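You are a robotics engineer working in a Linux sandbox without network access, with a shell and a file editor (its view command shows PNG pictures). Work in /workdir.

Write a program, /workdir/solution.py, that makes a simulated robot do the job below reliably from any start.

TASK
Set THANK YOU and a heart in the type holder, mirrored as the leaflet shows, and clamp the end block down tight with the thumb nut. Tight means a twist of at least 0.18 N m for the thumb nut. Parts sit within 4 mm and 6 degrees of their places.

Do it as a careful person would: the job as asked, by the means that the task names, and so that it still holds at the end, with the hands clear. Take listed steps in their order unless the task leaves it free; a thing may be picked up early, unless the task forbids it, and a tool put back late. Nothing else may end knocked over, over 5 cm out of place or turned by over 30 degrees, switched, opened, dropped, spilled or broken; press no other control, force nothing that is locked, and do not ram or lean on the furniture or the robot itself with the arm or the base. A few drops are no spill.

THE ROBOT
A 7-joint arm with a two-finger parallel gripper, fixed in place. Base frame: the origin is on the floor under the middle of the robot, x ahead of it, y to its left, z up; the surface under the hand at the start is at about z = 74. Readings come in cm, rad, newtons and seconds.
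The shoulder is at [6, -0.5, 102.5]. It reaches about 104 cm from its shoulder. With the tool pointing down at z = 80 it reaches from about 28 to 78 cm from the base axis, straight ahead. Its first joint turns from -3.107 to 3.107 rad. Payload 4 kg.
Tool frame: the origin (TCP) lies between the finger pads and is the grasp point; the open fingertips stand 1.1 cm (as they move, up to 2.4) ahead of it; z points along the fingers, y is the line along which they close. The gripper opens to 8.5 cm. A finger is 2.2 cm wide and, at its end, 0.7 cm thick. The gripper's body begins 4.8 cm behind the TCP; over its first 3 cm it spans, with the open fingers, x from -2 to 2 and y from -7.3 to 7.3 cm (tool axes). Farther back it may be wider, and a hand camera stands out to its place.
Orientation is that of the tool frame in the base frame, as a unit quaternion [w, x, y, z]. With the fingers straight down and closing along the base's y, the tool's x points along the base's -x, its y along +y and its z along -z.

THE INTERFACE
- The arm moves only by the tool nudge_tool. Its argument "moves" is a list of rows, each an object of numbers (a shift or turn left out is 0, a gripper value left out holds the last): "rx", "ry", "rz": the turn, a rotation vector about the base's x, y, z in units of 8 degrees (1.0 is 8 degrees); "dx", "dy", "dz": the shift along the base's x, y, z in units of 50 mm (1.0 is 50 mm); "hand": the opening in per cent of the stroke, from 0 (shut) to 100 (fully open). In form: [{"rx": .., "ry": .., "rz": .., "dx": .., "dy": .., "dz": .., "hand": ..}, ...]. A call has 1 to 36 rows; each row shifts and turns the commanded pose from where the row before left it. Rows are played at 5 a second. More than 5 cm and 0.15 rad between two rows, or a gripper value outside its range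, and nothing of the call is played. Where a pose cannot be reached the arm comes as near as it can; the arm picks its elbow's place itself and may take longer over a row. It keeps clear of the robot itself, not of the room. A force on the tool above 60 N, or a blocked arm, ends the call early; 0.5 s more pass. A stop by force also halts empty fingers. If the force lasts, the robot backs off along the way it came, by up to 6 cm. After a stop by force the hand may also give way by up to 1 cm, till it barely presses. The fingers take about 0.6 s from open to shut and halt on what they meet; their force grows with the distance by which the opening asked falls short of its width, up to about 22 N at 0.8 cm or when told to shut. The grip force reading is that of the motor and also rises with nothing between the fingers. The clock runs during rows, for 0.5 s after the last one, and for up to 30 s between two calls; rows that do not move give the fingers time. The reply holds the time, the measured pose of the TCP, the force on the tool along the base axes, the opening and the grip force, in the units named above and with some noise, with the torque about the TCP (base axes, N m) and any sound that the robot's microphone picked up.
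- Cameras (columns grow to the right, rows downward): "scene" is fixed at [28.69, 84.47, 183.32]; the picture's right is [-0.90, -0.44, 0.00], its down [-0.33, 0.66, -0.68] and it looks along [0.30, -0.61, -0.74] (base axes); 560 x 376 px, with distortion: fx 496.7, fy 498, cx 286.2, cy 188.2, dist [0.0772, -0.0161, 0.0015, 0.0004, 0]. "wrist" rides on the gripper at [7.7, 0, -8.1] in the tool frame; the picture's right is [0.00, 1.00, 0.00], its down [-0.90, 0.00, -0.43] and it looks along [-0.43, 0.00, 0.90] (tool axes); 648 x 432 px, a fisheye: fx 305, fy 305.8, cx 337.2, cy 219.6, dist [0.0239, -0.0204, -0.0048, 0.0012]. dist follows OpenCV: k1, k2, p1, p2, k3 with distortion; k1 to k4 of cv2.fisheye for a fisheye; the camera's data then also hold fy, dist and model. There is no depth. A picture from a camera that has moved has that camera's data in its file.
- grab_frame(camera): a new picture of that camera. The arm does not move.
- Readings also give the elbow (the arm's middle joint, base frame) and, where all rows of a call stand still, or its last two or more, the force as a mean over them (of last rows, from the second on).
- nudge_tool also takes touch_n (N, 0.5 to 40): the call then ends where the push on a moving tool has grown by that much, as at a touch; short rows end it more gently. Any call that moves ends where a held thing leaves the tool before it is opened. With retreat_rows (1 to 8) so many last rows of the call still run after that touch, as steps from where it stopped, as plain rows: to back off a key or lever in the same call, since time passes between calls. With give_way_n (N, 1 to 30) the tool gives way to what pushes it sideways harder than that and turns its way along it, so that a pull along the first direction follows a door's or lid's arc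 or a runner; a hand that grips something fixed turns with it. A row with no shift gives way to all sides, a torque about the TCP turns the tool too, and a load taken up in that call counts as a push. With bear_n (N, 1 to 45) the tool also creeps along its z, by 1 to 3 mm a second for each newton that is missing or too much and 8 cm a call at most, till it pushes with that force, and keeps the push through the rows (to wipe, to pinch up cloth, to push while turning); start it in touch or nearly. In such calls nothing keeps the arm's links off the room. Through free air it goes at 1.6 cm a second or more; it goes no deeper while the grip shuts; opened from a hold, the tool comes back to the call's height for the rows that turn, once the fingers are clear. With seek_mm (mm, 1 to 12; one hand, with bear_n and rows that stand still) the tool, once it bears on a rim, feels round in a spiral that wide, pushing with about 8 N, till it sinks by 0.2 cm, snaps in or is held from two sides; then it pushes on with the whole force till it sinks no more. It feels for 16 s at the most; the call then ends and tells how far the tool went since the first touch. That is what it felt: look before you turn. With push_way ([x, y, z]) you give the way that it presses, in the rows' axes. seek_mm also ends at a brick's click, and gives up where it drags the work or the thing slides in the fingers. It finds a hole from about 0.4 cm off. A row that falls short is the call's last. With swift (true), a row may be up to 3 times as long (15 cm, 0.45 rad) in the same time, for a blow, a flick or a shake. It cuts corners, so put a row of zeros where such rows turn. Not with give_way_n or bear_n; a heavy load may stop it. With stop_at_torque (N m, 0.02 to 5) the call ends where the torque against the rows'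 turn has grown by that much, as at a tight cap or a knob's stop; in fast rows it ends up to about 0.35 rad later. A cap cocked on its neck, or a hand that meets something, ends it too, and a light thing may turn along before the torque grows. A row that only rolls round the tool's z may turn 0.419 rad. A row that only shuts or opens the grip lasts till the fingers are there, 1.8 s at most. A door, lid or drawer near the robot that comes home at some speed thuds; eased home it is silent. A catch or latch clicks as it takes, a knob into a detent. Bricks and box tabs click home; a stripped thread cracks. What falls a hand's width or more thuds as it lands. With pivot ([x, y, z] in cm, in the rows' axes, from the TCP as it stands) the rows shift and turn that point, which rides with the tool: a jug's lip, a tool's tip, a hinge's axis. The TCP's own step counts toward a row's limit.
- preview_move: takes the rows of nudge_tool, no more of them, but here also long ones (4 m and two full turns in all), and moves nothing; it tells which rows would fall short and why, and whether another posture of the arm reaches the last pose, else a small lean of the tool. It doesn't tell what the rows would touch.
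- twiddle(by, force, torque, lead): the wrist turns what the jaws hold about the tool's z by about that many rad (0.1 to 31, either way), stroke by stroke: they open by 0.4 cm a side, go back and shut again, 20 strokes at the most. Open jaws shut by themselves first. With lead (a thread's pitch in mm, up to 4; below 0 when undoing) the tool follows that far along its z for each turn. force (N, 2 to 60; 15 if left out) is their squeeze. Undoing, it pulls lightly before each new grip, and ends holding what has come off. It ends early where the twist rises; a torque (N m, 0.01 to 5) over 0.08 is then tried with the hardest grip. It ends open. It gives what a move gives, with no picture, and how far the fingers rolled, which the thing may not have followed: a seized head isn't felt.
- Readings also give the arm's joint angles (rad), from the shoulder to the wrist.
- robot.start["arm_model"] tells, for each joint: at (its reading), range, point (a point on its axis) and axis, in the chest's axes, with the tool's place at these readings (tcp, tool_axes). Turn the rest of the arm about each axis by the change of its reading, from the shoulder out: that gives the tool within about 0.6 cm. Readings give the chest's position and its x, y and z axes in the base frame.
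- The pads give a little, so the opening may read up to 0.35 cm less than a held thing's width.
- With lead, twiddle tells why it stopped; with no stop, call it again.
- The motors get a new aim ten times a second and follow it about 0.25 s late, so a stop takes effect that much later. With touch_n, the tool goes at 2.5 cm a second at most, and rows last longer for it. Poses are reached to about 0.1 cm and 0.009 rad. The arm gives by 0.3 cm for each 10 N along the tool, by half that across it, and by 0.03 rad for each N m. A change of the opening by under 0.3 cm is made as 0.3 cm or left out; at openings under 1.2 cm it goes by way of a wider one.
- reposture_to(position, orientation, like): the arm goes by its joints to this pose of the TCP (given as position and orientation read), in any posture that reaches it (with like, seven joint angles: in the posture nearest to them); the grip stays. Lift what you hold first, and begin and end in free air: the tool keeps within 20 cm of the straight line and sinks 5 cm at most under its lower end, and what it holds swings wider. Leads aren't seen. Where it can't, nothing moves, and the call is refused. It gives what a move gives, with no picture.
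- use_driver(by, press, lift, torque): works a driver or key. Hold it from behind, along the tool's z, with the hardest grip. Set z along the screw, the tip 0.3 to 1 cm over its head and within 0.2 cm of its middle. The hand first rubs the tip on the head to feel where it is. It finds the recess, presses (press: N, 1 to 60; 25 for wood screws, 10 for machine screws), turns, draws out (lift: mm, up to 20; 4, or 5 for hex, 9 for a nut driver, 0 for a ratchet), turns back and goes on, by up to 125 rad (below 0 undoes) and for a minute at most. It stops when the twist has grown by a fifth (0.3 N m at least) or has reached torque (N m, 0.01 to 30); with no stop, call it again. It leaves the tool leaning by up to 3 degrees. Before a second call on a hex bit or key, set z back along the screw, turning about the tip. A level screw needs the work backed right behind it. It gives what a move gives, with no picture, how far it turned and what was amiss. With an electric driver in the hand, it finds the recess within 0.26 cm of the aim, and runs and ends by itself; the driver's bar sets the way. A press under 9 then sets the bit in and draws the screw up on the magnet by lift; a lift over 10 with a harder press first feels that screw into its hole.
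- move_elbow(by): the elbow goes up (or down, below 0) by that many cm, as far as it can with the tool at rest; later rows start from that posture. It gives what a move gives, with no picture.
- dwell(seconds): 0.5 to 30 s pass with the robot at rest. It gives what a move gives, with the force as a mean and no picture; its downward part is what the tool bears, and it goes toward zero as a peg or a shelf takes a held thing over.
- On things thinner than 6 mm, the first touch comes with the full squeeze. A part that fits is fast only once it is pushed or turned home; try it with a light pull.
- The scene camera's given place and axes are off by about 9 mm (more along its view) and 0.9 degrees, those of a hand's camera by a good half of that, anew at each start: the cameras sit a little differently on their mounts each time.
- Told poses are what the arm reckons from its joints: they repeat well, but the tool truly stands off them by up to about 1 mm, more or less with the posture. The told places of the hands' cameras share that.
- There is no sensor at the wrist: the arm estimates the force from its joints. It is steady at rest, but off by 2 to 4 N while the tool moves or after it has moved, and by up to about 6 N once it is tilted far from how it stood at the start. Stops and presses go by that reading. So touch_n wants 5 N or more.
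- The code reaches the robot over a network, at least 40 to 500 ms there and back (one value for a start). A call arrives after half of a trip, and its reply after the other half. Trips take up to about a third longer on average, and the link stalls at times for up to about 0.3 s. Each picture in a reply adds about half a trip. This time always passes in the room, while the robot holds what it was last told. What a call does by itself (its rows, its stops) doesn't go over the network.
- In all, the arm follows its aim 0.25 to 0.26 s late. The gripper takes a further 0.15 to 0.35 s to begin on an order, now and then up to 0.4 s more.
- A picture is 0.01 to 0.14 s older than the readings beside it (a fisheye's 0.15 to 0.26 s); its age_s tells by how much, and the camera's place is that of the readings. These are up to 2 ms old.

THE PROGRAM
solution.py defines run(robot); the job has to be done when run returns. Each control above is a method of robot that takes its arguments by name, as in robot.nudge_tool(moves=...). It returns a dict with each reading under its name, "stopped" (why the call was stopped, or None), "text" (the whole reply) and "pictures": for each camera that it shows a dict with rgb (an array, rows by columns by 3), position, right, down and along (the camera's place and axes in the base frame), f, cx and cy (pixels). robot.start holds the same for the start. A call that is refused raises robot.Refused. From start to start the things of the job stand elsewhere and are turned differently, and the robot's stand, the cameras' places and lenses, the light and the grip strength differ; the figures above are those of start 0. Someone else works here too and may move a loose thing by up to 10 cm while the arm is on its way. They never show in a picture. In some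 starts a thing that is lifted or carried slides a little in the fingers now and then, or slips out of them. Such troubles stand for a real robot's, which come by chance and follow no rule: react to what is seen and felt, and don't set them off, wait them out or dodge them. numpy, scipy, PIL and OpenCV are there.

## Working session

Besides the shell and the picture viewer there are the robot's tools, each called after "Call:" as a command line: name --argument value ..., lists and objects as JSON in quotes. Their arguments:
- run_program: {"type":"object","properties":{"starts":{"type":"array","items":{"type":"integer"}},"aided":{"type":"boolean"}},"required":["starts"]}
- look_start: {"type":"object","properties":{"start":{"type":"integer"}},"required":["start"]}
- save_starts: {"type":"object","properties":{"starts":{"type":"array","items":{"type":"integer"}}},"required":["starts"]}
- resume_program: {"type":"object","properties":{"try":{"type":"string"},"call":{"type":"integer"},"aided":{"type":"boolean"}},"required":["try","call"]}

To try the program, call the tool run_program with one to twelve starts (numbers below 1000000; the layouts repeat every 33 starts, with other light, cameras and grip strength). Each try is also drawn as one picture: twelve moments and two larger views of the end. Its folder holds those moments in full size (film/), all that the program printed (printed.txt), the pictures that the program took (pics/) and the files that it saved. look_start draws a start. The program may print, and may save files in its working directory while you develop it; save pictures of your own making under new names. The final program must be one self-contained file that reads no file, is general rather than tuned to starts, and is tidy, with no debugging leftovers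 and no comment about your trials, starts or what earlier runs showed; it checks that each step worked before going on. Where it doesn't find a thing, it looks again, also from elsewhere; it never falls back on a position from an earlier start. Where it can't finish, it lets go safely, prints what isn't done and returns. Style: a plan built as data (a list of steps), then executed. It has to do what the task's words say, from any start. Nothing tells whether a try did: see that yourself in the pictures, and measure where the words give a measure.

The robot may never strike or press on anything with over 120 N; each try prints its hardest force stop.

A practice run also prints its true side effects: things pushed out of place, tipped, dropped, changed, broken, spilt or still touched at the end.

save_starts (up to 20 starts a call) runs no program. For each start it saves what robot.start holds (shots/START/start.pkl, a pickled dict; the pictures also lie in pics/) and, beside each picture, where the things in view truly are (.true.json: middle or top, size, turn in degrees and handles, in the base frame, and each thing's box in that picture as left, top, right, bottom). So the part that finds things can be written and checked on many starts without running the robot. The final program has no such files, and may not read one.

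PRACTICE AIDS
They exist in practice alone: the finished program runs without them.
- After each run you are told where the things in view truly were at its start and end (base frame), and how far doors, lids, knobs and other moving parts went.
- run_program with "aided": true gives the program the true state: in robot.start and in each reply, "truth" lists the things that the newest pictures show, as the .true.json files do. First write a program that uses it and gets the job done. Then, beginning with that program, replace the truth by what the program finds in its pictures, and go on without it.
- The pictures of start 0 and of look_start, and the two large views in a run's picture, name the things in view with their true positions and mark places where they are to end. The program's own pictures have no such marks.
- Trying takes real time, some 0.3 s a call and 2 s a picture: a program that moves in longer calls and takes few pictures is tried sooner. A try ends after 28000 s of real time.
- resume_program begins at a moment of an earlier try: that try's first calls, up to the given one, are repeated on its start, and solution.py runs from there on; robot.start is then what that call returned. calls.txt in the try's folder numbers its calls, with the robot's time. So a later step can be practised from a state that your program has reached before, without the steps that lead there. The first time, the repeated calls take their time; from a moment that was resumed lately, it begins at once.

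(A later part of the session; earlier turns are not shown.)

```bash
cd /workdir && cut -c1-230 runs/011_start0/log.txt | head -150
```

```text
[45]     cand space [ 69.1 -20.6  75.5] 1.83 [ 69.12 -20.49  75.46] y-66.8 up[ 0.03 -0.03 -1.  ]
[45]     cand space [ 68.8 -20.1  78. ] 1.84 [ 69.09 -20.49  75.43] y112.6 up[ 0.  0. -1.]
[45]   spot space True [ 69.09 -20.49  75.43] y112.6 up[ 0.  0. -1.] TRUE [69.0, -20.5, 75.4] y-68.0 t0
[45] calib True [ 0.02  0.04 -0.24 -0.36 -0.19  0.35] 73.981 case [ 67.34 -16.25  73.98] y-67.4 up[0. 0. 1.] TRUE [67.2, -16.2, 74.4] y-68.0 t0 missing []
[69]     cand end block [73.9 38.  74.8] 0.71 [73.85 37.68 74.93] y-93.9 up[ 0.31 -0.17 -0.94]
[69]     cand end block [76.6 26.6 74.8] 1.65 [76.42 26.76 74.78] y111.4 up[ 0.  0. -1.]
[69]     cand end block [94.   8.3 74.8] 0.71 [91.88  9.19 76.11] y164.2 up[ 0.58 -0.8  -0.17]
[69]     cand end block [75.4 26.3 77.3] 1.65 [76.42 26.76 74.78] y-68.5 up[ 0.  0. -1.]
[69]   spot end block True [76.42 26.76 74.78] y-68.5 up[ 0.  0. -1.] TRUE [76.4, 26.7, 74.8] y111.0 t0
[69]     cand thumb nut [73.9 38.  74.8] 1.38 [73.78 38.03 74.78] y-37.7 up[ 0.  0. -1.]
[69]     cand thumb nut [94.   8.3 74.8] 0.57 [93.11  9.13 75.29] y166.6 up[ 0. -1.  0.]
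[69]     cand thumb nut [93.7 11.3 74.8] 0.55 [93.32 10.2  75.29] y157.6 up[ 0. -1.  0.]
[69]     cand thumb nut [94.  21.2 77.3] 0.79 [93.34 20.73 76.97] y31.9 up[-0.38  0.4   0.84]
[69]   spot thumb nut True [73.78 38.03 74.78] y-37.7 up[ 0.  0. -1.] TRUE [73.7, 37.9, 74.8] y2.0 t0
[69] holder [68.09 17.25 73.98] -89.91 TRUE [68.0, 17.2, 76.0] y-90.0 t0
[69] PLACE T call 36 shot 18 cpu 41
[69] preview every row is in reach
[69]   choose [ 73.03 -18.3   75.43 -67.8    0.     0.  ] -> [ 68.1    8.22  76.13 -89.91   0.     0.  ] True w 2.4 hold [-0.5   0.   -0.05]
[105]   track T True sup 0.95 lk 0.89 [ 73.23 -18.74  75.48] y-67.8 up[0. 0. 1.] TRUE [73.1, -18.8, 75.7] y-68.0 t0
[109]   hold [-0.53  0.08 -0.03] d [-0.03  0.08  0.02] ang 0.2 est [ 73.26 -18.72  75.49] TRUE [73.1, -18.8, 75.7] y-68.0 t0
[116]   hold [-0.55  0.08 -0.03] d [-0.02 -0.   -0.  ] ang 0.2 est [68.01  8.03 78.67] TRUE [67.9, 8.0, 78.8] y-90.0 t0
[116]   holder [68.1  17.25 73.98] 0.85
[124]   release z err 0.02 [1.5, 0.4, 3.2] TRUE [68.0, 7.7, 76.4] y-90.0 t0
[127]   track T True sup 0.92 lk 0.95 [68.06  7.73 76.18] y-89.7 up[0. 0. 1.] TRUE [68.0, 7.7, 76.4] y-90.0 t0
[127] PLACE H call 52 shot 22 cpu 41
[127]   choose [ 63.01 -17.61  75.43 -67.22   0.     0.  ] -> [ 68.11   9.78  76.13 -89.91   0.     0.  ] True w 2.4 hold [-0.4   0.   -0.05]
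[130]   track H True sup 0.97 lk 0.88 [ 63.16 -17.93  75.48] y-67.4 up[0. 0. 1.] TRUE [63.0, -18.0, 75.7] y-68.0 t0
[135]   hold [-0.53  0.09 -0.01] d [-0.13  0.09  0.04] ang 0.0 est [ 63.15 -17.98  75.45] TRUE [63.0, -18.0, 75.7] y-67.0 t0
[141]   hold [-0.55  0.07  0.15] d [-0.02 -0.02  0.16] ang 0.8 est [68.12  9.62 79.02] TRUE [68.0, 9.7, 79.3] y-89.0 t1
[141]   holder [68.11 17.25 73.98] 0.81
[150]   release z err -0.03 [0.2, 0.9, 2.7] TRUE [68.0, 9.4, 76.4] y-90.0 t0
[153]   track H True sup 0.82 lk 0.87 [68.14  9.39 76.18] y-89.6 up[0. 0. 1.] TRUE [68.0, 9.4, 76.4] y-90.0 t0
[153] PLACE A call 67 shot 26 cpu 42
[153]   choose [ 63.66  -7.48  75.43 -67.09   0.     0.  ] -> [ 68.12  11.59  76.13 -89.91   0.     0.  ] True w 2.4 hold [-0.3   0.   -0.05]
[156]   track A True sup 0.94 lk 0.87 [63.81 -7.69 75.48] y-67.4 up[0. 0. 1.] TRUE [63.7, -7.7, 75.7] y-68.0 t0
[160]   hold [-0.33  0.07 -0.04] d [-0.03  0.07  0.01] ang 0.1 est [63.88 -7.77 75.37] TRUE [63.7, -7.7, 75.7] y-67.0 t0
[165]   hold [-0.32  0.08 -0.04] d [0.01 0.01 0.  ] ang 0.1 est [68.08 11.54 79.07] TRUE [68.0, 11.6, 79.4] y-90.0 t0
[165]   holder [68.09 17.25 73.98] 0.84
[167]   call 78 STOP stopped in row 24: the force on the tool changed by as much as was asked; the commanded po [68.08, 11.91, 78.54] [0.4, 0.1, 1.8] []
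[175]   release z err -0.02 [1.8, -0.2, 0.6] TRUE [68.0, 11.4, 76.5] y-90.0 t0
[178]   track A True sup 0.85 lk 0.91 [68.06 11.44 76.18] y-89.7 up[0. 0. 1.] TRUE [68.0, 11.4, 76.4] y-90.0 t0
[178] PLACE N call 82 shot 30 cpu 43
[178]   choose [ 59.44  -9.03  75.43 -67.29   0.     0.  ] -> [ 68.1   13.7   76.13 -89.9    0.     0.  ] True w 2.4 hold [-0.5   0.   -0.05]
[181]   track N True sup 0.98 lk 0.86 [59.63 -9.37 75.48] y-66.8 up[0. 0. 1.] TRUE [59.5, -9.4, 75.7] y-68.0 t0
[185]   hold [-0.58  0.09 -0.05] d [-0.08  0.09 -0.  ] ang 0.1 est [59.65 -9.43 75.46] TRUE [59.5, -9.5, 75.7] y-67.0 t0
[191]   hold [-0.57  0.1  -0.14] d [ 0.    0.01 -0.08] ang 0.3 est [67.98 13.5  79.28] TRUE [67.9, 13.5, 79.4] y-90.0 t0
[191]   holder [68.1  17.23 73.98] 0.82
[201]   release z err 0.10 [1.7, 1.6, 3.5] TRUE [68.0, 13.3, 76.4] y-90.0 t0
[204]   track N True sup 0.87 lk 0.84 [68.08 13.28 76.18] y-89.5 up[0. 0. 1.] TRUE [68.0, 13.3, 76.4] y-90.0 t0
[204] PLACE K call 97 shot 34 cpu 44
[204]   choose [ 69.49  -9.82  75.43 -66.95   0.     0.  ] -> [ 68.11  15.44  76.13 -89.9    0.     0.  ] True w 2.4 hold [-0.5   0.   -0.05]
[207]   track K True sup 0.93 lk 0.85 [ 69.75 -10.25  75.48] y-67.5 up[0. 0. 1.] TRUE [69.6, -10.3, 75.7] y-68.0 t0
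[212]   hold [-0.55  0.08 -0.05] d [-0.05  0.08 -0.  ] ang 0.1 est [ 69.69 -10.33  75.42] TRUE [69.5, -10.3, 75.7] y-68.0 t0
[212]   call 104 STOP stopped in row 5: the held thing left the tool; the commanded pose is now the measured one [69.26, -8.31, 81.58] [0.3, 0.0, 0.4] []
[213] RAISE Missed it left the fingers in put
[213] LET_GO [ 69.27  -8.31  79.18 -68.81   0.22  -0.12] 0.0
[215] SEARCH K [69.54 -8.8  79.23] call 105 shot 36
[228]   track Y True sup 0.85 lk 0.66 [ 61.39 -13.74  75.48] y-67.6 up[0. 0. 1.] TRUE [61.3, -13.7, 75.7] y-68.0 t0
[228]   track O True sup 0.90 lk 0.65 [67.95 -6.03 75.48] y-67.3 up[0. 0. 1.] TRUE [67.9, -6.0, 75.7] y-68.0 t0
[228]   track U True sup 0.88 lk 0.59 [ 67.33 -16.26  75.48] y-67.5 up[0. 0. 1.] TRUE [67.2, -16.2, 75.7] y-68.0 t0
[228]   track E True sup 0.89 lk 0.53 [ 71.49 -14.52  75.48] y-67.2 up[0. 0. 1.] TRUE [71.4, -14.5, 75.7] y-68.0 t0
[228]   track V True sup 0.88 lk 0.70 [ 65.56 -12.02  75.48] y-67.5 up[0. 0. 1.] TRUE [65.5, -12.0, 75.7] y-68.0 t0
[228]     cand K [ 69.6 -10.1  75. ] 1.63 [ 69.58 -10.26  75.48] y-67.2 up[0. 0. 1.]
[228]     cand K [ 69.6 -10.4  77.5] 1.63 [ 69.58 -10.26  75.48] y-67.2 up[0. 0. 1.]
[228]   spot K True [ 69.58 -10.26  75.48] y-67.2 up[0. 0. 1.] TRUE [69.5, -10.2, 75.7] y-68.0 t0
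[228]   choose [ 69.38  -9.8   75.43 -67.2    0.     0.  ] -> [ 68.11  15.44  76.13 -89.9    0.     0.  ] True w 2.4 hold [-0.5   0.   -0.05]
[240]   track K True sup 0.94 lk 0.82 [ 69.56 -10.19  75.48] y-68.3 up[0. 0. 1.] TRUE [69.5, -10.2, 75.7] y-68.0 t0
[245]   hold [-0.7   0.06 -0.04] d [-0.2   0.06  0.01] ang 0.1 est [ 69.61 -10.18  75.52] TRUE [69.5, -10.2, 75.7] y-68.0 t0
[250]   hold [-0.71  0.07 -0.  ] d [-0.01  0.    0.04] ang 0.5 est [67.96 15.51 79.24] TRUE [67.9, 15.5, 79.4] y-90.0 t0
[250]   holder [68.07 17.25 73.98] 0.84
[259]   release z err -0.01 [6.3, 2.0, 0.9] TRUE [68.0, 15.2, 76.4] y-90.0 t1
[262]   track K True sup 0.87 lk 0.94 [68.04 15.23 76.18] y-89.8 up[0. 0. 1.] TRUE [68.0, 15.2, 76.4] y-90.0 t0
[262] SEARCH K [68.04 15.23 76.18] call 130 shot 44
[276]   track T True sup 0.83 lk 0.17 [68.08  7.74 76.18] y-89.2 up[0. 0. 1.] TRUE [68.0, 7.7, 76.4] y-90.0 t0
[276]   track H True sup 0.83 lk 0.11 [68.16  9.4  76.18] y-89.8 up[0. 0. 1.] TRUE [68.0, 9.4, 76.4] y-90.0 t0
[276]   track A True sup 0.81 lk 0.19 [68.08 11.4  76.18] y-90.1 up[0. 0. 1.] TRUE [68.0, 11.4, 76.4] y-90.0 t0
[276]   track N True sup 0.82 lk 0.28 [68.07 13.29 76.18] y-90.1 up[0. 0. 1.] TRUE [68.0, 13.3, 76.4] y-90.0 t0
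[276]     cand K [67.8 15.4 75. ] 1.51 [68.05 15.22 76.18] y-90.4 up[0. 0. 1.]
[276]     cand K [68.1 15.1 77.5] 1.52 [68.07 15.21 76.21] y-89.9 up[0.02 0.01 1.  ]
[276]   spot K True [68.07 15.21 76.21] y-89.9 up[0.02 0.01 1.  ] TRUE [68.0, 15.2, 76.4] y-90.0 t0
[276]   choose [ 68.07  15.81  76.26 -89.88   0.71   0.  ] -> [ 68.08  15.56  76.24 -89.9    0.     1.24] True w 2.4 hold [-0.6   0.    0.05]
[288]   track K True sup 0.84 lk 0.91 [68.08 15.24 76.21] y-89.3 up[0.02 0.01 1.  ] TRUE [68.0, 15.2, 76.4] y-90.0 t0
[293]   hold [-0.6   0.    0.05] d [0. 0. 0.] ang 0.0 est [68.08 15.45 76.1 ] TRUE [68.1, 15.2, 76.4] y-90.0 t0
[294]   hold [-0.6   0.    0.05] d [0. 0. 0.] ang 0.0 est [68.16 15.53 79.21] TRUE [68.1, 15.3, 79.4] y-91.0 t2
[294]   holder [68.08 17.26 73.98] 0.86
[304]   release z err -0.06 [2.3, 0.8, 4.6] TRUE [68.1, 15.1, 76.4] y-90.0 t1
[307]   track K True sup 0.82 lk 0.80 [68.15 15.08 76.18] y-90.0 up[0. 0. 1.] TRUE [68.0, 15.1, 76.4] y-90.0 t0
[307] PLACE space call 155 shot 52 cpu 53
[307]   choose [ 68.79 -19.75  75.43 -67.41   0.     0.  ] -> [ 68.08  17.18  76.13 -89.9    0.     0.  ] True w 2.4 hold [-0.8  0.   0. ]
[311]   track space True sup 0.84 lk 0.99 [ 69.07 -20.43  75.43] y113.2 up[ 0.  0. -1.] TRUE [69.0, -20.5, 75.4] y-68.0 t0
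[315]   hold [-0.8  0.   0. ] d [0. 0. 0.] ang 0.0 est [ 69.09 -20.3   75.25] TRUE [69.1, -20.4, 75.5] y-67.0 t0
[323]   hold [-0.82  0.06 -0.22] d [-0.02  0.06 -0.22] ang 1.2 est [68.27 16.75 79.18] TRUE [68.2, 16.6, 79.0] y-90.0 t3
[323]   holder [68.11 17.25 73.98] 0.85
[325]   call 166 STOP stopped in row 24: the force on the tool changed by as much as was asked; the commanded po [68.01, 17.59, 78.55] [2.2, -2.1, 3.6] []
[332]   release z err 0.26 [1.1, 1.2, 1.2] TRUE [68.0, 16.3, 76.2] y-90.0 t2
[335]   track space True sup 0.88 lk 1.00 [68.17 16.37 76.13] y90.2 up[ 0. -0. -1.] TRUE [68.0, 16.3, 76.2] y-90.0 t0
[335] PLACE Y call 170 shot 56 cpu 54
[335]   choose [ 61.2  -13.28  75.43 -67.55   0.     0.  ] -> [ 68.11  18.24  76.13 -89.9    0.     0.  ] True w 2.4 hold [-0.5   0.   -0.05]
[339]   track Y True sup 0.93 lk 0.96 [ 61.42 -13.66  75.48] y-67.7 up[0. 0. 1.] TRUE [61.3, -13.7, 75.7] y-68.0 t0
[343]   hold [-0.59  0.06 -0.05] d [-0.09  0.06  0.  ] ang 0.0 est [ 61.6  -13.66  75.45] TRUE [61.4, -13.6, 75.7] y-67.0 t0
[350]   hold [-0.57  0.08  0.27] d [0.01 0.02 0.32] ang 1.9 est [68.1  18.27 78.82] TRUE [68.0, 18.3, 79.1] y-90.0 t2
[350]   holder [68.1  17.23 73.98] 0.85
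[352]   call 181 STOP stopped in row 22: the force on the tool changed by as much as was asked; the commanded po [68.04, 18.72, 78.79] [0.4, -1.2, 1.4] []
[359]   release z err -0.04 [-0.4, -1.1, 2.8] TRUE [68.0, 17.8, 76.4] y-90.0 t0
[362]   track Y True sup 0.85 lk 0.69 [68.06 17.78 76.18] y-89.5 up[0. 0. 1.] TRUE [68.0, 17.8, 76.4] y-90.0 t0
[362] PLACE O call 185 shot 60 cpu 55
[362]   choose [ 67.8   -5.66  75.43 -67.26   0.     0.  ] -> [ 68.1   19.93  76.13 -89.89   0.     0.  ] True w 2.4 hold [-0.4  -0.   -0.05]
[365]   track O True sup 0.98 lk 0.89 [67.99 -5.98 75.48] y-67.6 up[0. 0. 1.] TRUE [67.9, -6.0, 75.7] y-68.0 t0
[370]   hold [-0.37  0.09 -0.03] d [0.03 0.09 0.02] ang 0.0 est [68.04 -5.94 75.51] TRUE [67.9, -6.0, 75.7] y-68.0 t0
[375]   hold [-0.39  0.08 -0.04] d [-0.01 -0.01 -0.01] ang 0.3 est [68.09 19.82 79.21] TRUE [68.0, 19.8, 79.4] y-90.0 t0
[375]   holder [68.1  17.22 73.98] 0.82
[385]   release z err 0.04 [1.0, 1.6, 3.0] TRUE [68.0, 19.6, 76.4] y-90.0 t0
[388]   track O True sup 0.84 lk 0.91 [68.11 19.62 76.18] y-89.7 up[0. 0. 1.] TRUE [68.0, 19.6, 76.4] y-90.0 t0
[388] PLACE U call 200 shot 64 cpu 56
[388]   choose [ 67.14 -15.79  75.43 -67.51   0.     0.  ] -> [ 68.09  21.88  76.13 -89.89   0.     0.  ] True w 2.4 hold [-0.5   0.   -0.05]
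[392]   track U True sup 0.94 lk 0.76 [ 67.34 -16.21  75.48] y-67.8 up[0. 0. 1.] TRUE [67.2, -16.2, 75.7] y-68.0 t0
[396]   hold [-0.58  0.06 -0.1 ] d [-0.08  0.06 -0.05] ang 0.0 est [ 67.46 -16.23  75.44] TRUE [67.3, -16.2, 75.7] y-68.0 t0
[404]   hold [-0.55  0.08  0.19] d [0.02 0.02 0.29] ang 2.4 est [68.12 21.8  78.92] TRUE [68.0, 21.8, 79.1] y-90.0 t2
[404]   holder [68.11 17.23 73.98] 0.79
[413]   release z err -0.00 [1.8, 1.0, 3.9] TRUE [68.0, 21.5, 76.4] y-90.0 t0
[416]   track U True sup 0.90 lk 0.80 [68.14 21.53 76.18] y-88.9 up[0. 0. 1.] TRUE [68.0, 21.5, 76.4] y-90.0 t0
[416] PLACE heart call 215 shot 68 cpu 56
[416]   choose [ 74.9  -22.73  75.59 -66.79   0.    -7.5 ] -> [ 68.1   23.65  76.29 -89.89   0.    -7.5 ] True w 2.4 hold [-0.28  0.    0.15]
[420]   track heart True sup 0.93 lk 0.83 [ 75.08 -22.98  75.48] y-67.2 up[0. 0. 1.] TRUE [74.9, -23.0, 75.7] y-68.0 t0
[425]   hold [-0.36  0.08  0.14] d [-0.08  0.08 -0.01] ang 0.1 est [ 75.18 -22.98  75.48] TRUE [75.0, -23.0, 75.7] y-67.0 t0
[434]   hold [-0.35  0.11  0.18] d [0.01 0.03 0.04] ang 0.4 est [68.26 23.77 79.15] TRUE [68.1, 23.8, 79.4] y-90.0 t0
[434]   holder [68.12 17.26 73.98] 0.78
[444]   release z err -0.03 [-0.4, 1.4, 3.6] TRUE [68.0, 23.6, 76.4] y-90.0 t0
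[447]   track heart True sup 0.80 lk 0.89 [68.16 23.63 76.18] y-89.5 up[0. 0. 1.] TRUE [68.0, 23.6, 76.4] y-90.0 t0
[447] SEARCH heart [68.16 23.63 76.18] call 231 shot 72
[462]   track K True sup 0.86 lk 0.31 [68.14 14.88 76.18] y-89.5 up[0. 0. 1.] TRUE [68.0, 14.9, 76.4] y-90.0 t0
[462]   track space True sup 0.86 lk 0.38 [68.16 16.33 76.13] y89.9 up[ 0. -0. -1.] TRUE [68.0, 16.3, 76.2] y-90.0 t0
[462]   track Y True sup 0.81 lk 0.13 [68.06 17.75 76.18] y-89.4 up[0. 0. 1.] TRUE [68.0, 17.7, 76.4] y-90.0 t0
[462]   track O True sup 0.84 lk 0.25 [68.13 19.57 76.18] y-90.9 up[0. 0. 1.] TRUE [68.0, 19.6, 76.4] y-90.0 t0
[462]   track U True sup 0.87 lk 0.24 [68.13 21.5  76.18] y-90.0 up[0. 0. 1.] TRUE [68.0, 21.5, 76.4] y-90.0 t0
[462]   track end block True sup 0.94 lk 0.79 [76.43 26.74 74.78] y-68.3 up[ 0.  0. -1.] TRUE [76.4, 26.7, 74.8] y111.0 t0
[462]     cand heart [67.7 23.5 75. ] 1.62 [68.13 23.6  76.18] y-89.9 up[0. 0. 1.]
[462]     cand heart [68.3 23.5 77.5] 1.62 [68.13 23.6  76.18] y-89.9 up[0. 0. 1.]
[462]   spot heart True [68.13 23.6  76.18] y-89.9 up[0. 0. 1.] TRUE [68.0, 23.6, 76.4] y-90.0 t0
[462]   choose [ 68.13  23.9   76.13 -89.85   0.     0.  ] -> [ 68.11  23.68  76.13 -89.89   0.     0.  ] True w 2.4 hold [-0.3   0.   -0.05]
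[474]   track heart True sup 0.83 lk 0.89 [68.12 23.69 76.18] y-89.4 up[0. 0. 1.] TRUE [68.0, 23.6, 76.4] y-90.0 t0
[478]   hold [-0.48  0.1  -0.11] d [-0.18  0.1  -0.06] ang 0.0 est [68.17 23.69 76.26] TRUE [68.1, 23.6, 76.4] y-90.0 t0
[480]   hold [-0.5   0.12 -0.14] d [-0.02  0.02 -0.03] ang 1.0 est [68.22 23.8  79.15] TRUE [68.1, 23.8, 79.3] y-90.0 t0
[480]   holder [68.15 17.29 73.98] 0.79
[490]   release z err 0.13 [0.5, 0.8, 5.4] TRUE [68.1, 23.7, 76.4] y-90.0 t1
[493]   track heart True sup 0.81 lk 0.91 [68.13 23.67 76.18] y-88.8 up[0. 0. 1.] TRUE [68.0, 23.6, 76.4] y-90.0 t0
[493] SEARCH heart [68.13 23.67 76.18] call 256 shot 80
[507]   track K True sup 0.87 lk 0.33 [68.16 14.89 76.18] y-89.1 up[0. 0. 1.] TRUE [68.1, 14.9, 76.4] y-90.0 t0
[507]   track space True sup 0.83 lk 0.34 [68.18 16.33 76.13] y90.1 up[ 0. -0. -1.] TRUE [68.1, 16.3, 76.2] y-90.0 t0
[507]   track Y True sup 0.77 lk 0.08 [68.07 17.76 76.18] y-89.7 up[0. 0. 1.] TRUE [68.0, 17.7, 76.4] y-90.0 t0
```

```bash
cd /workdir && cut -c1-260 runs/011_start3/log.txt; ls runs/011_start3
```

```text
[40]     cand space [68.9 -5.9 75.4] 1.77 [69.03 -5.76 75.42] y-95.5 up[ 0.07  0.02 -1.  ]
[40]     cand space [69.3 -5.3 77.9] 1.77 [69.03 -5.76 75.43] y-95.5 up[ 0.07  0.02 -1.  ]
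[40]   spot space True [69.03 -5.76 75.42] y-95.5 up[ 0.07  0.02 -1.  ] TRUE [69.2, -5.8, 75.4] y-94.0 t0
[40] calib True [ 0.58  0.1   1.79 -0.07  0.57  1.09] 73.923 case [69.46 -1.19 73.92] y-95.1 up[0. 0. 1.] TRUE [69.5, -1.2, 74.4] y-94.0 t0 missing []
[100] RAISE Failed the type holder wasn't found in survey_holder
[100] LET_GO [  67.88   39.56   81.24 -168.45    0.     10.  ] 8.52
[103] END cpu 12 {'T': ([73.6, -6.1, 75.7], -94.0, 0), 'H': ([65.0, -0.9, 75.7], -94.0, 0), 'A': ([70.1, 8.0, 75.7], -94.0, 0), 'N': ([65.6, 8.3, 75.7], -94.0, 0), 'K': ([74.3, 3.1, 75.7], -94.0, 0), 'space': ([69.2, -5.8, 75.4], -94.0, 0), 'Y': ([65.3, 3.7, 7
calls.txt
film
film.png
log.txt
pics
printed.txt
shots.pkl
solution.py
```

```bash
cd /workdir && tail -n +151 runs/011_start0/log.txt | grep -v -e "track [A-Zs]" -e cand | cut -c1-170 | awk 'NR<200'
```

```text
[507]   track end block True sup 0.87 lk 0.79 [76.41 26.74 74.78] y-68.4 up[ 0.  0. -1.] TRUE [76.4, 26.7, 74.8] y111.0 t0
[507]   spot heart True [68.12 23.64 76.18] y-89.9 up[0. 0. 1.] TRUE [68.0, 23.6, 76.4] y-90.0 t0
[507]   choose [ 68.12  23.94  76.13 -89.93   0.     0.  ] -> [ 68.14  23.71  76.13 -89.89   0.     0.  ] True w 2.4 hold [-0.3   0.   -0.05]
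[518]   track heart True sup 0.80 lk 0.90 [68.15 23.64 76.18] y-89.8 up[0. 0. 1.] TRUE [68.0, 23.6, 76.4] y-90.0 t0
[523]   hold [-0.38  0.1  -0.09] d [-0.08  0.1  -0.04] ang 0.0 est [68.2  23.68 76.23] TRUE [68.1, 23.6, 76.4] y-90.0 t1
[524]   hold [-0.4   0.1  -0.08] d [-0.01  0.    0.02] ang 0.2 est [68.2  23.82 78.97] TRUE [68.1, 23.8, 79.1] y-90.0 t1
[524]   holder [68.15 17.31 73.98] 0.81
[527]   call 277 STOP stopped in row 24: the force on the tool changed by as much as was asked; the commanded po [68.11, 24.14, 78.54] [1.9, -0.8, 1.8] []
[534]   release z err 0.02 [2.8, -0.2, 0.3] TRUE [68.0, 23.4, 76.4] y-90.0 t0
[537]   track heart True sup 0.77 lk 0.77 [68.12 23.45 76.18] y-88.1 up[0. 0. 1.] TRUE [68.0, 23.4, 76.4] y-90.0 t0
[544]   track heart True sup 0.85 lk 0.67 [68.13 23.44 76.18] y-89.1 up[0. 0. 1.] TRUE [68.0, 23.4, 76.4] y-90.0 t0
[544] PLACE end block call 288 shot 91 cpu 67
[544]   choose [  76.45   26.75   74.48 -158.37    0.      7.5 ] -> [  49.16   27.99   74.48 -146.57    0.      7.5 ] False w 3.4 hold [-0.   0.  -0.3]
[550]   track end block True sup 0.99 lk -0.24 [76.47 26.68 74.78] y-68.1 up[ 0.  0. -1.] TRUE [76.4, 26.7, 74.8] y111.0 t0
[555]   hold [-0.12  0.09 -0.25] d [-0.12  0.09  0.05] ang 0.0 est [76.42 26.6  74.69] TRUE [76.4, 26.6, 74.8] y112.0 t0
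[555]   call 296 STOP stopped in row 23: the held thing left the tool; the commanded pose is now the measured on [53.61, 27.73, 81.73] [2.5, -0.9, 0.0] []
[560] RAISE Missed it left the fingers in put
[560] LET_GO [  53.89   27.89   79.35 -148.74    0.24    7.67] 0.0
[562] SEARCH end block [53.81 27.73 79.58] call 297 shot 93
[578]   spot end block True [56.05 27.61 74.78] y119.9 up[0. 0. 1.] TRUE [56.0, 27.6, 74.8] y120.0 t0
[578]   choose [ 56.05  27.61  74.98 -60.12   0.     0.  ] -> [ 68.13  26.46  76.18 -89.9    0.     0.  ] True w 2.4 hold [0.  0.  0.2]
[592]   track end block True sup 0.99 lk 0.87 [56.01 27.66 74.78] y120.1 up[0. 0. 1.] TRUE [56.0, 27.6, 74.8] y120.0 t0
[597]   hold [-0.24  0.03  0.21] d [-0.24  0.03  0.01] ang 0.1 est [56.1  27.63 74.68] TRUE [56.0, 27.6, 74.8] y120.0 t0
[600]   hold [-0.29  0.07  0.29] d [-0.06  0.05  0.08] ang 1.0 est [68.15 26.47 79.47] TRUE [68.0, 26.5, 79.6] y90.0 t0
[600]   holder [68.15 17.31 73.98] 0.73
[609]   release z err -0.11 [0.7, -4.3, 1.2] TRUE [68.1, 26.4, 76.0] y90.0 t1
[612]   track end block True sup 0.87 lk 0.16 [68.23 26.45 75.98] y90.1 up[0. 0. 1.] TRUE [68.1, 26.4, 76.0] y90.0 t0
[612] PLACE thumb nut call 321 shot 101 cpu 75
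[612]   choose [  74.13   38.48   74.62 -127.7     0.     15.  ] -> [  68.42   26.95   78.02 -119.9     0.     15.  ] True w 2.62 hold [-0.5  0.  -0.3]
[617]   track thumb nut True sup 0.78 lk 0.78 [73.75 37.9  74.78] y-37.4 up[ 0.  0. -1.] TRUE [73.7, 37.9, 74.8] y2.0 t0
[622]   hold [-0.46  0.04 -0.24] d [0.04 0.04 0.06] ang 0.0 est [73.72 37.97 74.64] TRUE [73.7, 38.0, 74.8] y2.0 t0
[626]   hold [-0.47  0.07 -0.18] d [-0.01  0.03  0.06] ang 0.0 est [68.05 26.5  79.3 ] TRUE [68.0, 26.5, 79.5] y10.0 t0
[626]   holder [68.17 17.29 73.98] 0.89
[628]   call 333 STOP stopped in row 9: the force on the tool changed by as much as was asked; the commanded pos [68.04, 26.35, 80.72] [1.0, -1.7, 0.8] []
[630]   release z err 0.28 [1.0, -1.7, 0.8] TRUE [68.1, 26.4, 78.7] y10.0 t0
[633]   track thumb nut True sup 0.71 lk 0.46 [68.17 26.37 78.18] y-29.7 up[-0.  0. -1.] TRUE [68.0, 26.4, 78.2] y10.0 t0
[633] TIGHTEN call 336 [  68.16   26.44   77.63 -156.56    0.      0.  ] 75
[649]   twist 3 0.02 yaw -232 z 77.58 2.67 [0.1, -1.9, 0.2] TRUE [68.0, 26.4, 78.2] y-139.0 t0
[667]   twist 3 -0.10 yaw -232 z 77.61 2.67 [-0.9, -1.2, 0.0] TRUE [68.0, 26.4, 78.1] y70.0 t0
[686]   twist 3 -0.06 yaw -232 z 77.62 2.65 [-1.4, -2.0, 1.2] TRUE [68.1, 26.4, 78.1] y-81.0 t0
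[703]   twist 3 -0.16 yaw -232 z 77.67 2.56 [-0.8, -1.9, 1.7] TRUE [68.0, 26.4, 78.0] y129.0 t0
[724]   twist 3 -0.08 yaw -232 z 77.60 2.56 [-1.5, -1.0, 0.2] TRUE [68.1, 26.4, 78.0] y-16.0 t0
[743]   twist 3 -0.06 yaw -232 z 77.69 2.56 [-1.4, -3.5, 1.2] TRUE [68.0, 26.4, 77.9] y-160.0 t0
[764]   twist 3 -0.05 yaw -232 z 77.62 2.56 [0.3, -2.4, 0.9] TRUE [68.0, 26.4, 77.9] y55.0 t0
[782]   twist 3 -0.12 yaw -232 z 77.59 2.6 [-1.1, -3.5, 0.4] TRUE [68.0, 26.4, 77.9] y-89.0 t0
[800]   twist 3 -0.16 yaw -232 z 77.66 2.56 [0.4, -2.8, 1.1] TRUE [68.0, 26.4, 77.8] y127.0 t0
[822]   twist 4 -0.07 yaw -232 z 77.65 2.56 [-2.4, -2.6, 1.4] TRUE [68.0, 26.4, 77.8] y-16.0 t0
[840]   twist 4 -0.07 yaw -232 z 77.62 2.56 [-0.9, -1.7, 0.7] TRUE [68.0, 26.4, 77.7] y-161.0 t0
[859]   twist 4 -0.17 yaw -232 z 77.64 2.56 [-0.3, -3.2, 0.1] TRUE [68.0, 26.4, 77.7] y56.0 t0
[878]   twist 4 -0.15 yaw -232 z 77.62 2.56 [-1.4, -2.4, 1.7] TRUE [68.0, 26.4, 77.7] y-88.0 t0
[898]   twist 4 0.06 yaw -232 z 77.61 2.56 [0.4, -1.6, 1.0] TRUE [68.1, 26.4, 77.6] y128.0 t0
[905]   twist 9 0.05 yaw -232 z 77.61 2.56 [0.5, -1.5, 1.0] TRUE [68.1, 26.4, 77.6] y128.0 t0
[918]   twist 4 -0.10 yaw -87 z 77.67 2.65 [-1.3, -0.5, -0.5] TRUE [68.0, 26.4, 77.6] y124.0 t0
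[918]   call 441 STOP stopped in row 26: the torque grew by the amount asked; the commanded pose is now the meas [68.18, 26.37, 80.06] [0.5, -1.0, 1.5] []
[928]   twist 4 -0.03 yaw -211 z 77.66 2.56 [1.1, -0.4, 1.7] TRUE [68.0, 26.4, 77.6] y5.0 t0
[928]   call 445 STOP stopped in row 3: the torque grew by the amount asked; the commanded pose is now the measu [68.13, 26.4, 80.06] [-0.5, -1.2, 0.1] []
[932]   twist 4 -0.01 yaw -218 z 77.65 2.56 [-1.9, -0.4, 0.9] TRUE [68.0, 26.4, 77.6] y-1.0 t0
[932]   call 449 STOP stopped in row 3: the torque grew by the amount asked; the commanded pose is now the measu [68.18, 26.35, 80.05] [1.2, -3.2, 1.7] []
[936]   twist 4 0.07 yaw -222 z 77.65 2.6 [1.5, -3.7, 1.7] TRUE [68.0, 26.4, 77.6] y-3.0 t0
[942]   twist 9 0.07 yaw -222 z 77.65 2.6 [1.3, -3.6, 2.7] TRUE [68.0, 26.4, 77.6] y-3.0 t0
[946]   twist 4 0.11 yaw -227 z 77.62 2.65 [1.6, -1.3, -0.1] TRUE [68.0, 26.4, 77.6] y-4.0 t0
[952]   twist 9 0.07 yaw -227 z 77.62 2.65 [1.6, -1.3, 0.0] TRUE [68.0, 26.4, 77.6] y-4.0 t0
[956]   twist 4 0.12 yaw -232 z 77.61 2.67 [-1.5, -2.7, 1.5] TRUE [68.1, 26.4, 77.6] y-4.0 t0
[962]   twist 9 0.04 yaw -232 z 77.61 2.67 [-1.5, -2.4, 1.4] TRUE [68.1, 26.4, 77.6] y-4.0 t0
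[975]   twist 4 0.11 yaw -87 z 77.60 2.67 [-0.7, -3.0, 2.0] TRUE [68.0, 26.4, 77.6] y-4.0 t0
[982]   twist 9 0.06 yaw -87 z 77.59 2.67 [-0.6, -3.0, 1.9] TRUE [68.0, 26.4, 77.6] y-5.0 t0
[989]   twist 4 0.02 yaw -87 z 77.60 2.67 [-1.0, -1.2, 2.9] TRUE [68.1, 26.4, 77.6] y-5.0 t0
[996]   twist 9 -0.04 yaw -87 z 77.59 2.67 [-0.6, -0.7, 1.8] TRUE [68.1, 26.4, 77.6] y-5.0 t0
[996]   call 515 STOP stopped in row 4: the torque grew by the amount asked; the commanded pose is now the measu [68.08, 26.5, 79.98] [-0.2, -0.5, 0.0] []
[1000]   twist 4 -0.08 yaw -100 z 77.58 2.67 [0.4, -0.5, 0.0] TRUE [68.1, 26.4, 77.6] y-5.0 t0
[1000]   call 519 STOP stopped in row 12: the torque grew by the amount asked; the commanded pose is now the meas [68.15, 26.48, 79.98] [-0.8, 0.4, -0.8] []
[1007]   twist 4 0.11 yaw -151 z 77.58 2.6 [0.9, -0.2, -0.4] TRUE [68.1, 26.4, 77.6] y-5.0 t0
[1013]   twist 9 0.13 yaw -151 z 77.58 2.6 [1.1, -0.2, -0.7] TRUE [68.1, 26.4, 77.6] y-5.0 t0
[1018]   twist 4 0.09 yaw -156 z 77.58 2.65 [-0.5, -1.7, -1.0] TRUE [68.1, 26.4, 77.6] y-6.0 t0
[1024]   twist 9 0.09 yaw -156 z 77.59 2.65 [-0.1, -1.3, -0.9] TRUE [68.1, 26.4, 77.6] y-6.0 t0
[1035]   twist 4 0.07 yaw -87 z 77.57 2.65 [-0.1, 0.3, 0.4] TRUE [68.1, 26.4, 77.6] y-6.0 t0
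[1041]   twist 9 -0.01 yaw -87 z 77.57 2.65 [0.4, 0.2, 0.8] TRUE [68.1, 26.4, 77.6] y-6.0 t0
[1046]   twist 4 0.16 yaw -92 z 77.57 2.67 [0.4, -2.4, -0.4] TRUE [68.1, 26.4, 77.6] y-6.0 t0
[1052]   twist 9 0.09 yaw -92 z 77.58 2.67 [1.1, -1.9, -1.6] TRUE [68.1, 26.4, 77.6] y-6.0 t0
[1056]   twist 4 0.12 yaw -97 z 77.60 2.67 [-0.8, -2.1, 0.1] TRUE [68.1, 26.4, 77.6] y-6.0 t0
[1062]   twist 9 0.04 yaw -97 z 77.60 2.67 [-1.8, -2.6, 1.2] TRUE [68.1, 26.4, 77.6] y-6.0 t0
[1066]   twist 4 -0.03 yaw -102 z 77.62 2.67 [0.0, 2.5, 1.7] TRUE [68.1, 26.4, 77.6] y-6.0 t0
[1066]   call 586 STOP stopped in row 5: the torque grew by the amount asked; the commanded pose is now the measu [68.1, 26.41, 80.06] [-0.8, 1.2, 1.3] []
[1070]   twist 4 -0.08 yaw -115 z 77.66 2.56 [1.5, 2.3, 2.5] TRUE [68.1, 26.4, 77.6] y-6.0 t0
[1070]   call 590 STOP stopped in row 2: the torque grew by the amount asked; the commanded pose is now the measu [68.03, 26.33, 80.07] [0.8, -0.6, 2.3] []
[1074]   twist 4 0.08 yaw -117 z 77.67 2.6 [0.8, -2.0, 2.1] TRUE [68.1, 26.4, 77.6] y-7.0 t0
[1081]   twist 9 0.09 yaw -117 z 77.67 2.6 [0.8, -2.0, 2.2] TRUE [68.1, 26.4, 77.6] y-7.0 t0
[1084]   twist 4 0.14 yaw -122 z 77.65 2.65 [-2.9, -2.9, 2.0] TRUE [68.1, 26.4, 77.6] y-7.0 t0
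[1091]   twist 9 0.10 yaw -122 z 77.65 2.65 [-2.8, -2.7, 2.2] TRUE [68.1, 26.4, 77.6] y-7.0 t0
[1094]   twist 4 0.10 yaw -127 z 77.64 2.67 [-1.4, -1.7, 1.8] TRUE [68.1, 26.4, 77.6] y-7.0 t0
[1101]   twist 9 0.09 yaw -127 z 77.64 2.67 [-1.8, -1.7, 2.3] TRUE [68.1, 26.4, 77.6] y-7.0 t0
[1110]   twist 4 0.11 yaw -87 z 77.63 2.65 [-1.7, -3.1, 3.3] TRUE [68.1, 26.4, 77.6] y-8.0 t0
[1116]   twist 9 0.05 yaw -87 z 77.62 2.65 [-0.5, -2.4, 2.4] TRUE [68.1, 26.4, 77.6] y-8.0 t0
[1120]   twist 4 0.12 yaw -92 z 77.61 2.67 [-2.8, -2.5, 1.0] TRUE [68.1, 26.4, 77.6] y-8.0 t0
[1127]   twist 9 0.07 yaw -92 z 77.61 2.67 [-3.1, -2.7, 1.7] TRUE [68.1, 26.4, 77.6] y-8.0 t0
[1130]   twist 4 0.13 yaw -97 z 77.60 2.67 [-2.0, -0.4, 1.5] TRUE [68.1, 26.4, 77.6] y-8.0 t0
[1137]   twist 9 0.07 yaw -97 z 77.60 2.67 [-3.1, -1.1, 3.1] TRUE [68.1, 26.4, 77.6] y-8.0 t0
[1140]   twist 4 -0.17 yaw -102 z 77.58 2.67 [-3.0, 0.7, 2.5] TRUE [68.1, 26.4, 77.6] y-8.0 t0
[1140]   call 669 STOP stopped in row 3: the torque grew by the amount asked; the commanded pose is now the measu [68.14, 26.51, 79.97] [0.1, 1.2, 1.3] []
[1144]   twist 4 -0.19 yaw -107 z 77.57 2.65 [1.8, 2.0, 1.3] TRUE [68.1, 26.4, 77.6] y-8.0 t0
[1144]   call 673 STOP stopped in row 4: the torque grew by the amount asked; the commanded pose is now the measu [68.06, 26.36, 79.96] [0.4, 0.3, 2.1] []
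[1148]   twist 4 -0.06 yaw -117 z 77.56 2.56 [0.9, 0.4, 2.2] TRUE [68.1, 26.4, 77.6] y-8.0 t0
[1148]   call 677 STOP stopped in row 2: the torque grew by the amount asked; the commanded pose is now the measu [68.08, 26.38, 79.96] [2.9, 2.6, 1.8] []
[1151]   twist 4 0.01 yaw -120 z 77.56 2.6 [4.1, 2.6, 1.8] TRUE [68.1, 26.4, 77.6] y-8.0 t0
[1151]   call 681 STOP stopped in row 23: the torque grew by the amount asked; the commanded pose is now the meas [68.15, 26.4, 79.99] [-0.2, 1.3, 2.4] []
[1161]   twist 4 -0.08 yaw -227 z 77.59 2.6 [-1.1, 2.1, 3.2] TRUE [68.1, 26.4, 77.6] y-9.0 t0
[1161]   call 685 STOP stopped in row 1: the torque grew by the amount asked; the commanded pose is now the measu [68.22, 26.32, 79.98] [1.0, -0.8, 1.7] []
[1165]   twist 4 0.11 yaw -227 z 77.58 2.6 [1.0, -2.9, 1.7] TRUE [68.1, 26.4, 77.6] y-9.0 t0
[1172]   twist 9 0.12 yaw -227 z 77.58 2.6 [1.3, -2.9, 2.3] TRUE [68.1, 26.4, 77.6] y-9.0 t0
[1175]   twist 4 0.10 yaw -232 z 77.58 2.65 [3.3, -3.5, 3.1] TRUE [68.1, 26.4, 77.6] y-9.0 t0
[1182]   twist 9 -0.00 yaw -232 z 77.58 2.65 [4.4, -3.2, 2.0] TRUE [68.1, 26.4, 77.6] y-10.0 t0
[1195]   twist 4 -0.01 yaw -87 z 77.61 2.6 [1.7, 1.8, 1.6] TRUE [68.1, 26.4, 77.6] y-10.0 t0
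[1195]   call 716 STOP stopped in row 2: the torque grew by the amount asked; the commanded pose is now the measu [68.1, 26.49, 80.01] [1.9, 0.2, 3.7] []
[1198]   twist 4 -0.06 yaw -89 z 77.61 2.65 [1.6, -0.3, 4.5] TRUE [68.1, 26.4, 77.6] y-10.0 t0
[1198]   call 720 STOP stopped in row 9: the torque grew by the amount asked; the commanded pose is now the measu [68.13, 26.51, 79.98] [0.7, 2.7, 0.7] []
[1204]   twist 4 0.06 yaw -122 z 77.58 2.6 [1.5, 2.9, 0.8] TRUE [68.1, 26.4, 77.6] y-11.0 t0
[1211]   twist 9 0.06 yaw -122 z 77.58 2.6 [2.0, 2.9, 0.7] TRUE [68.1, 26.4, 77.6] y-11.0 t0
[1214]   twist 4 0.12 yaw -127 z 77.54 2.65 [-1.6, -0.1, 0.7] TRUE [68.1, 26.4, 77.6] y-11.0 t0
[1221]   twist 9 0.07 yaw -127 z 77.54 2.65 [-1.3, 0.1, 0.5] TRUE [68.1, 26.4, 77.6] y-11.0 t0
[1225]   twist 4 0.12 yaw -132 z 77.54 2.67 [-3.0, -0.1, 1.3] TRUE [68.1, 26.4, 77.6] y-11.0 t0
[1231]   twist 9 0.08 yaw -132 z 77.54 2.67 [-2.4, 0.0, 1.3] TRUE [68.1, 26.4, 77.6] y-11.0 t0
[1235]   twist 4 0.10 yaw -137 z 77.55 2.67 [-1.8, -0.4, 1.7] TRUE [68.1, 26.4, 77.6] y-11.0 t0
[1242]   twist 9 0.04 yaw -137 z 77.55 2.67 [-1.3, -0.4, 1.7] TRUE [68.1, 26.4, 77.6] y-11.0 t0
[1252]   twist 4 0.17 yaw -87 z 77.61 2.6 [-0.9, -3.7, 4.3] TRUE [68.1, 26.4, 77.6] y-12.0 t0
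[1259]   twist 9 0.10 yaw -87 z 77.61 2.6 [-1.0, -3.6, 4.2] TRUE [68.1, 26.4, 77.6] y-12.0 t0
[1262]   twist 4 0.10 yaw -92 z 77.60 2.65 [-1.5, -0.5, 0.4] TRUE [68.1, 26.4, 77.6] y-12.0 t0
[1269]   twist 9 0.02 yaw -92 z 77.60 2.65 [-2.4, -0.7, 0.9] TRUE [68.1, 26.4, 77.6] y-12.0 t0
[1272]   twist 4 0.05 yaw -97 z 77.59 2.67 [-1.1, -0.7, 1.4] TRUE [68.1, 26.4, 77.6] y-13.0 t0
[1279]   twist 9 -0.02 yaw -97 z 77.59 2.67 [-1.6, -0.8, 1.5] TRUE [68.1, 26.4, 77.6] y-13.0 t0
[1279]   call 807 STOP stopped in row 8: the torque grew by the amount asked; the commanded pose is now the measu [68.12, 26.48, 79.99] [2.5, 0.5, 3.3] []
[1284]   twist 4 0.09 yaw -125 z 77.59 2.6 [3.0, 0.9, 3.3] TRUE [68.1, 26.4, 77.6] y-13.0 t0
[1291]   twist 9 0.11 yaw -125 z 77.59 2.6 [2.9, 1.1, 3.2] TRUE [68.1, 26.4, 77.6] y-13.0 t0
[1299]   twist 4 0.08 yaw -87 z 77.65 2.56 [3.6, -0.4, 0.4] TRUE [68.1, 26.4, 77.6] y-13.0 t0
[1306]   twist 9 0.01 yaw -87 z 77.64 2.56 [4.0, 0.0, 0.2] TRUE [68.1, 26.4, 77.6] y-13.0 t0
[1309]   twist 4 0.09 yaw -92 z 77.64 2.65 [1.6, -1.4, 1.8] TRUE [68.1, 26.4, 77.6] y-13.0 t0
[1316]   twist 9 0.01 yaw -92 z 77.63 2.65 [2.6, -1.1, 0.7] TRUE [68.1, 26.4, 77.6] y-13.0 t0
[1320]   twist 4 0.04 yaw -97 z 77.63 2.67 [0.7, 0.6, 0.0] TRUE [68.1, 26.4, 77.6] y-14.0 t0
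[1326]   twist 9 0.00 yaw -97 z 77.62 2.67 [-0.2, 0.2, 0.8] TRUE [68.1, 26.4, 77.6] y-14.0 t0
[1330]   twist 4 0.08 yaw -102 z 77.62 2.67 [-0.9, -0.9, 1.0] TRUE [68.1, 26.4, 77.6] y-14.0 t0
[1336]   twist 9 0.03 yaw -102 z 77.62 2.67 [-0.6, -0.8, 1.2] TRUE [68.1, 26.4, 77.6] y-14.0 t0
[1344]   twist 4 0.10 yaw -87 z 77.63 2.56 [1.2, 0.2, 1.6] TRUE [68.1, 26.4, 77.6] y-14.0 t0
[1351]   twist 9 0.03 yaw -87 z 77.62 2.56 [0.0, -0.3, 2.3] TRUE [68.1, 26.4, 77.6] y-14.0 t0
[1354]   twist 4 0.23 yaw -92 z 77.61 2.65 [-1.0, -2.2, 1.1] TRUE [68.1, 26.4, 77.6] y-14.0 t0
[1361]   twist 9 0.14 yaw -92 z 77.60 2.65 [-0.9, -2.2, 1.1] TRUE [68.1, 26.4, 77.6] y-14.0 t0
[1364]   twist 4 0.09 yaw -97 z 77.59 2.67 [-1.6, 1.1, 1.0] TRUE [68.1, 26.4, 77.6] y-14.0 t0
[1371]   twist 9 0.05 yaw -97 z 77.59 2.67 [-1.9, 1.5, 0.3] TRUE [68.1, 26.4, 77.6] y-14.0 t0
[1374]   twist 4 0.07 yaw -102 z 77.58 2.67 [0.9, 0.2, 1.4] TRUE [68.1, 26.4, 77.6] y-14.0 t0
[1381]   twist 9 -0.02 yaw -102 z 77.58 2.67 [0.3, -0.1, 1.4] TRUE [68.1, 26.4, 77.6] y-14.0 t0
[1381]   call 921 STOP stopped in row 6: the torque grew by the amount asked; the commanded pose is now the measu [68.18, 26.49, 79.98] [0.8, 1.1, 1.7] []
[1386]   twist 4 -0.01 yaw -124 z 77.58 2.56 [1.3, 0.8, 2.4] TRUE [68.1, 26.4, 77.6] y-15.0 t0
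[1386]   call 925 STOP stopped in row 2: the torque grew by the amount asked; the commanded pose is now the measu [68.11, 26.41, 79.99] [1.7, 0.7, 3.2] []
[1389]   twist 4 0.03 yaw -126 z 77.59 2.6 [1.3, 0.6, 2.8] TRUE [68.1, 26.4, 77.6] y-15.0 t0
[1396]   twist 9 0.05 yaw -126 z 77.59 2.6 [1.4, 0.7, 2.7] TRUE [68.1, 26.4, 77.6] y-15.0 t0
[1399]   twist 4 0.04 yaw -131 z 77.59 2.65 [-2.1, 1.1, 2.0] TRUE [68.1, 26.4, 77.6] y-15.0 t0
[1406]   twist 9 -0.03 yaw -131 z 77.59 2.65 [-1.9, 1.2, 2.0] TRUE [68.1, 26.4, 77.6] y-15.0 t0
[1406]   call 949 STOP stopped in row 9: the torque grew by the amount asked; the commanded pose is now the measu [68.21, 26.49, 80.01] [-0.6, -0.6, -0.1] []
[1411]   twist 4 -0.02 yaw -164 z 77.61 2.6 [-0.1, -0.1, -0.1] TRUE [68.1, 26.4, 77.6] y-15.0 t0
[1411]   call 953 STOP stopped in row 9: the torque grew by the amount asked; the commanded pose is now the measu [68.24, 26.41, 79.98] [1.0, 0.7, 2.9] []
[1417]   twist 4 0.07 yaw -199 z 77.58 2.6 [-0.3, 1.0, 3.3] TRUE [68.1, 26.4, 77.6] y-16.0 t0
[1424]   twist 9 0.12 yaw -199 z 77.58 2.6 [0.9, 1.6, 2.7] TRUE [68.1, 26.4, 77.6] y-16.0 t0
[1427]   twist 4 0.10 yaw -204 z 77.60 2.65 [3.3, 0.4, 1.6] TRUE [68.1, 26.4, 77.6] y-16.0 t0
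[1434]   twist 9 0.05 yaw -204 z 77.60 2.65 [3.5, 0.5, 1.6] TRUE [68.1, 26.4, 77.6] y-16.0 t0
[1437]   twist 4 -0.08 yaw -209 z 77.58 2.67 [-0.9, -1.0, 2.3] TRUE [68.1, 26.4, 77.6] y-16.0 t0
[1437]   call 981 STOP stopped in row 3: the torque grew by the amount asked; the commanded pose is now the measu [68.21, 26.37, 79.98] [0.7, 1.6, 0.1] []
[1441]   twist 4 -0.14 yaw -213 z 77.58 2.67 [1.0, 0.8, 0.1] TRUE [68.1, 26.4, 77.6] y-16.0 t0
[1445]   twist 4 -0.10 yaw -232 z 77.58 2.56 [-0.2, 0.3, 1.4] TRUE [68.1, 26.4, 77.6] y-16.0 t0
[1459]   track heart True sup 0.83 lk 0.49 [68.18 23.5  76.18] y-89.8 up[0. 0. 1.] TRUE [68.1, 23.5, 76.4] y-90.0 t0
[1459]   track end block True sup 0.81 lk 0.35 [68.32 26.49 75.98] y90.0 up[0. 0. 1.] TRUE [68.2, 26.5, 76.0] y90.0 t0
[1459]   track thumb nut True sup 0.74 lk 0.20 [68.21 26.44 77.58] y-89.5 up[0. 0. 1.] TRUE [68.1, 26.4, 77.6] y-16.0 t0
[1461] END cpu 79 {'T': ([68.0, 7.7, 76.4], -90.0, 0), 'H': ([68.0, 9.4, 76.4], -90.0, 0), 'A': ([68.0, 11.2, 76.4], -90.0, 0), 'N': ([68.0, 13.1, 76.4], -90.0, 0), 'K': 
```

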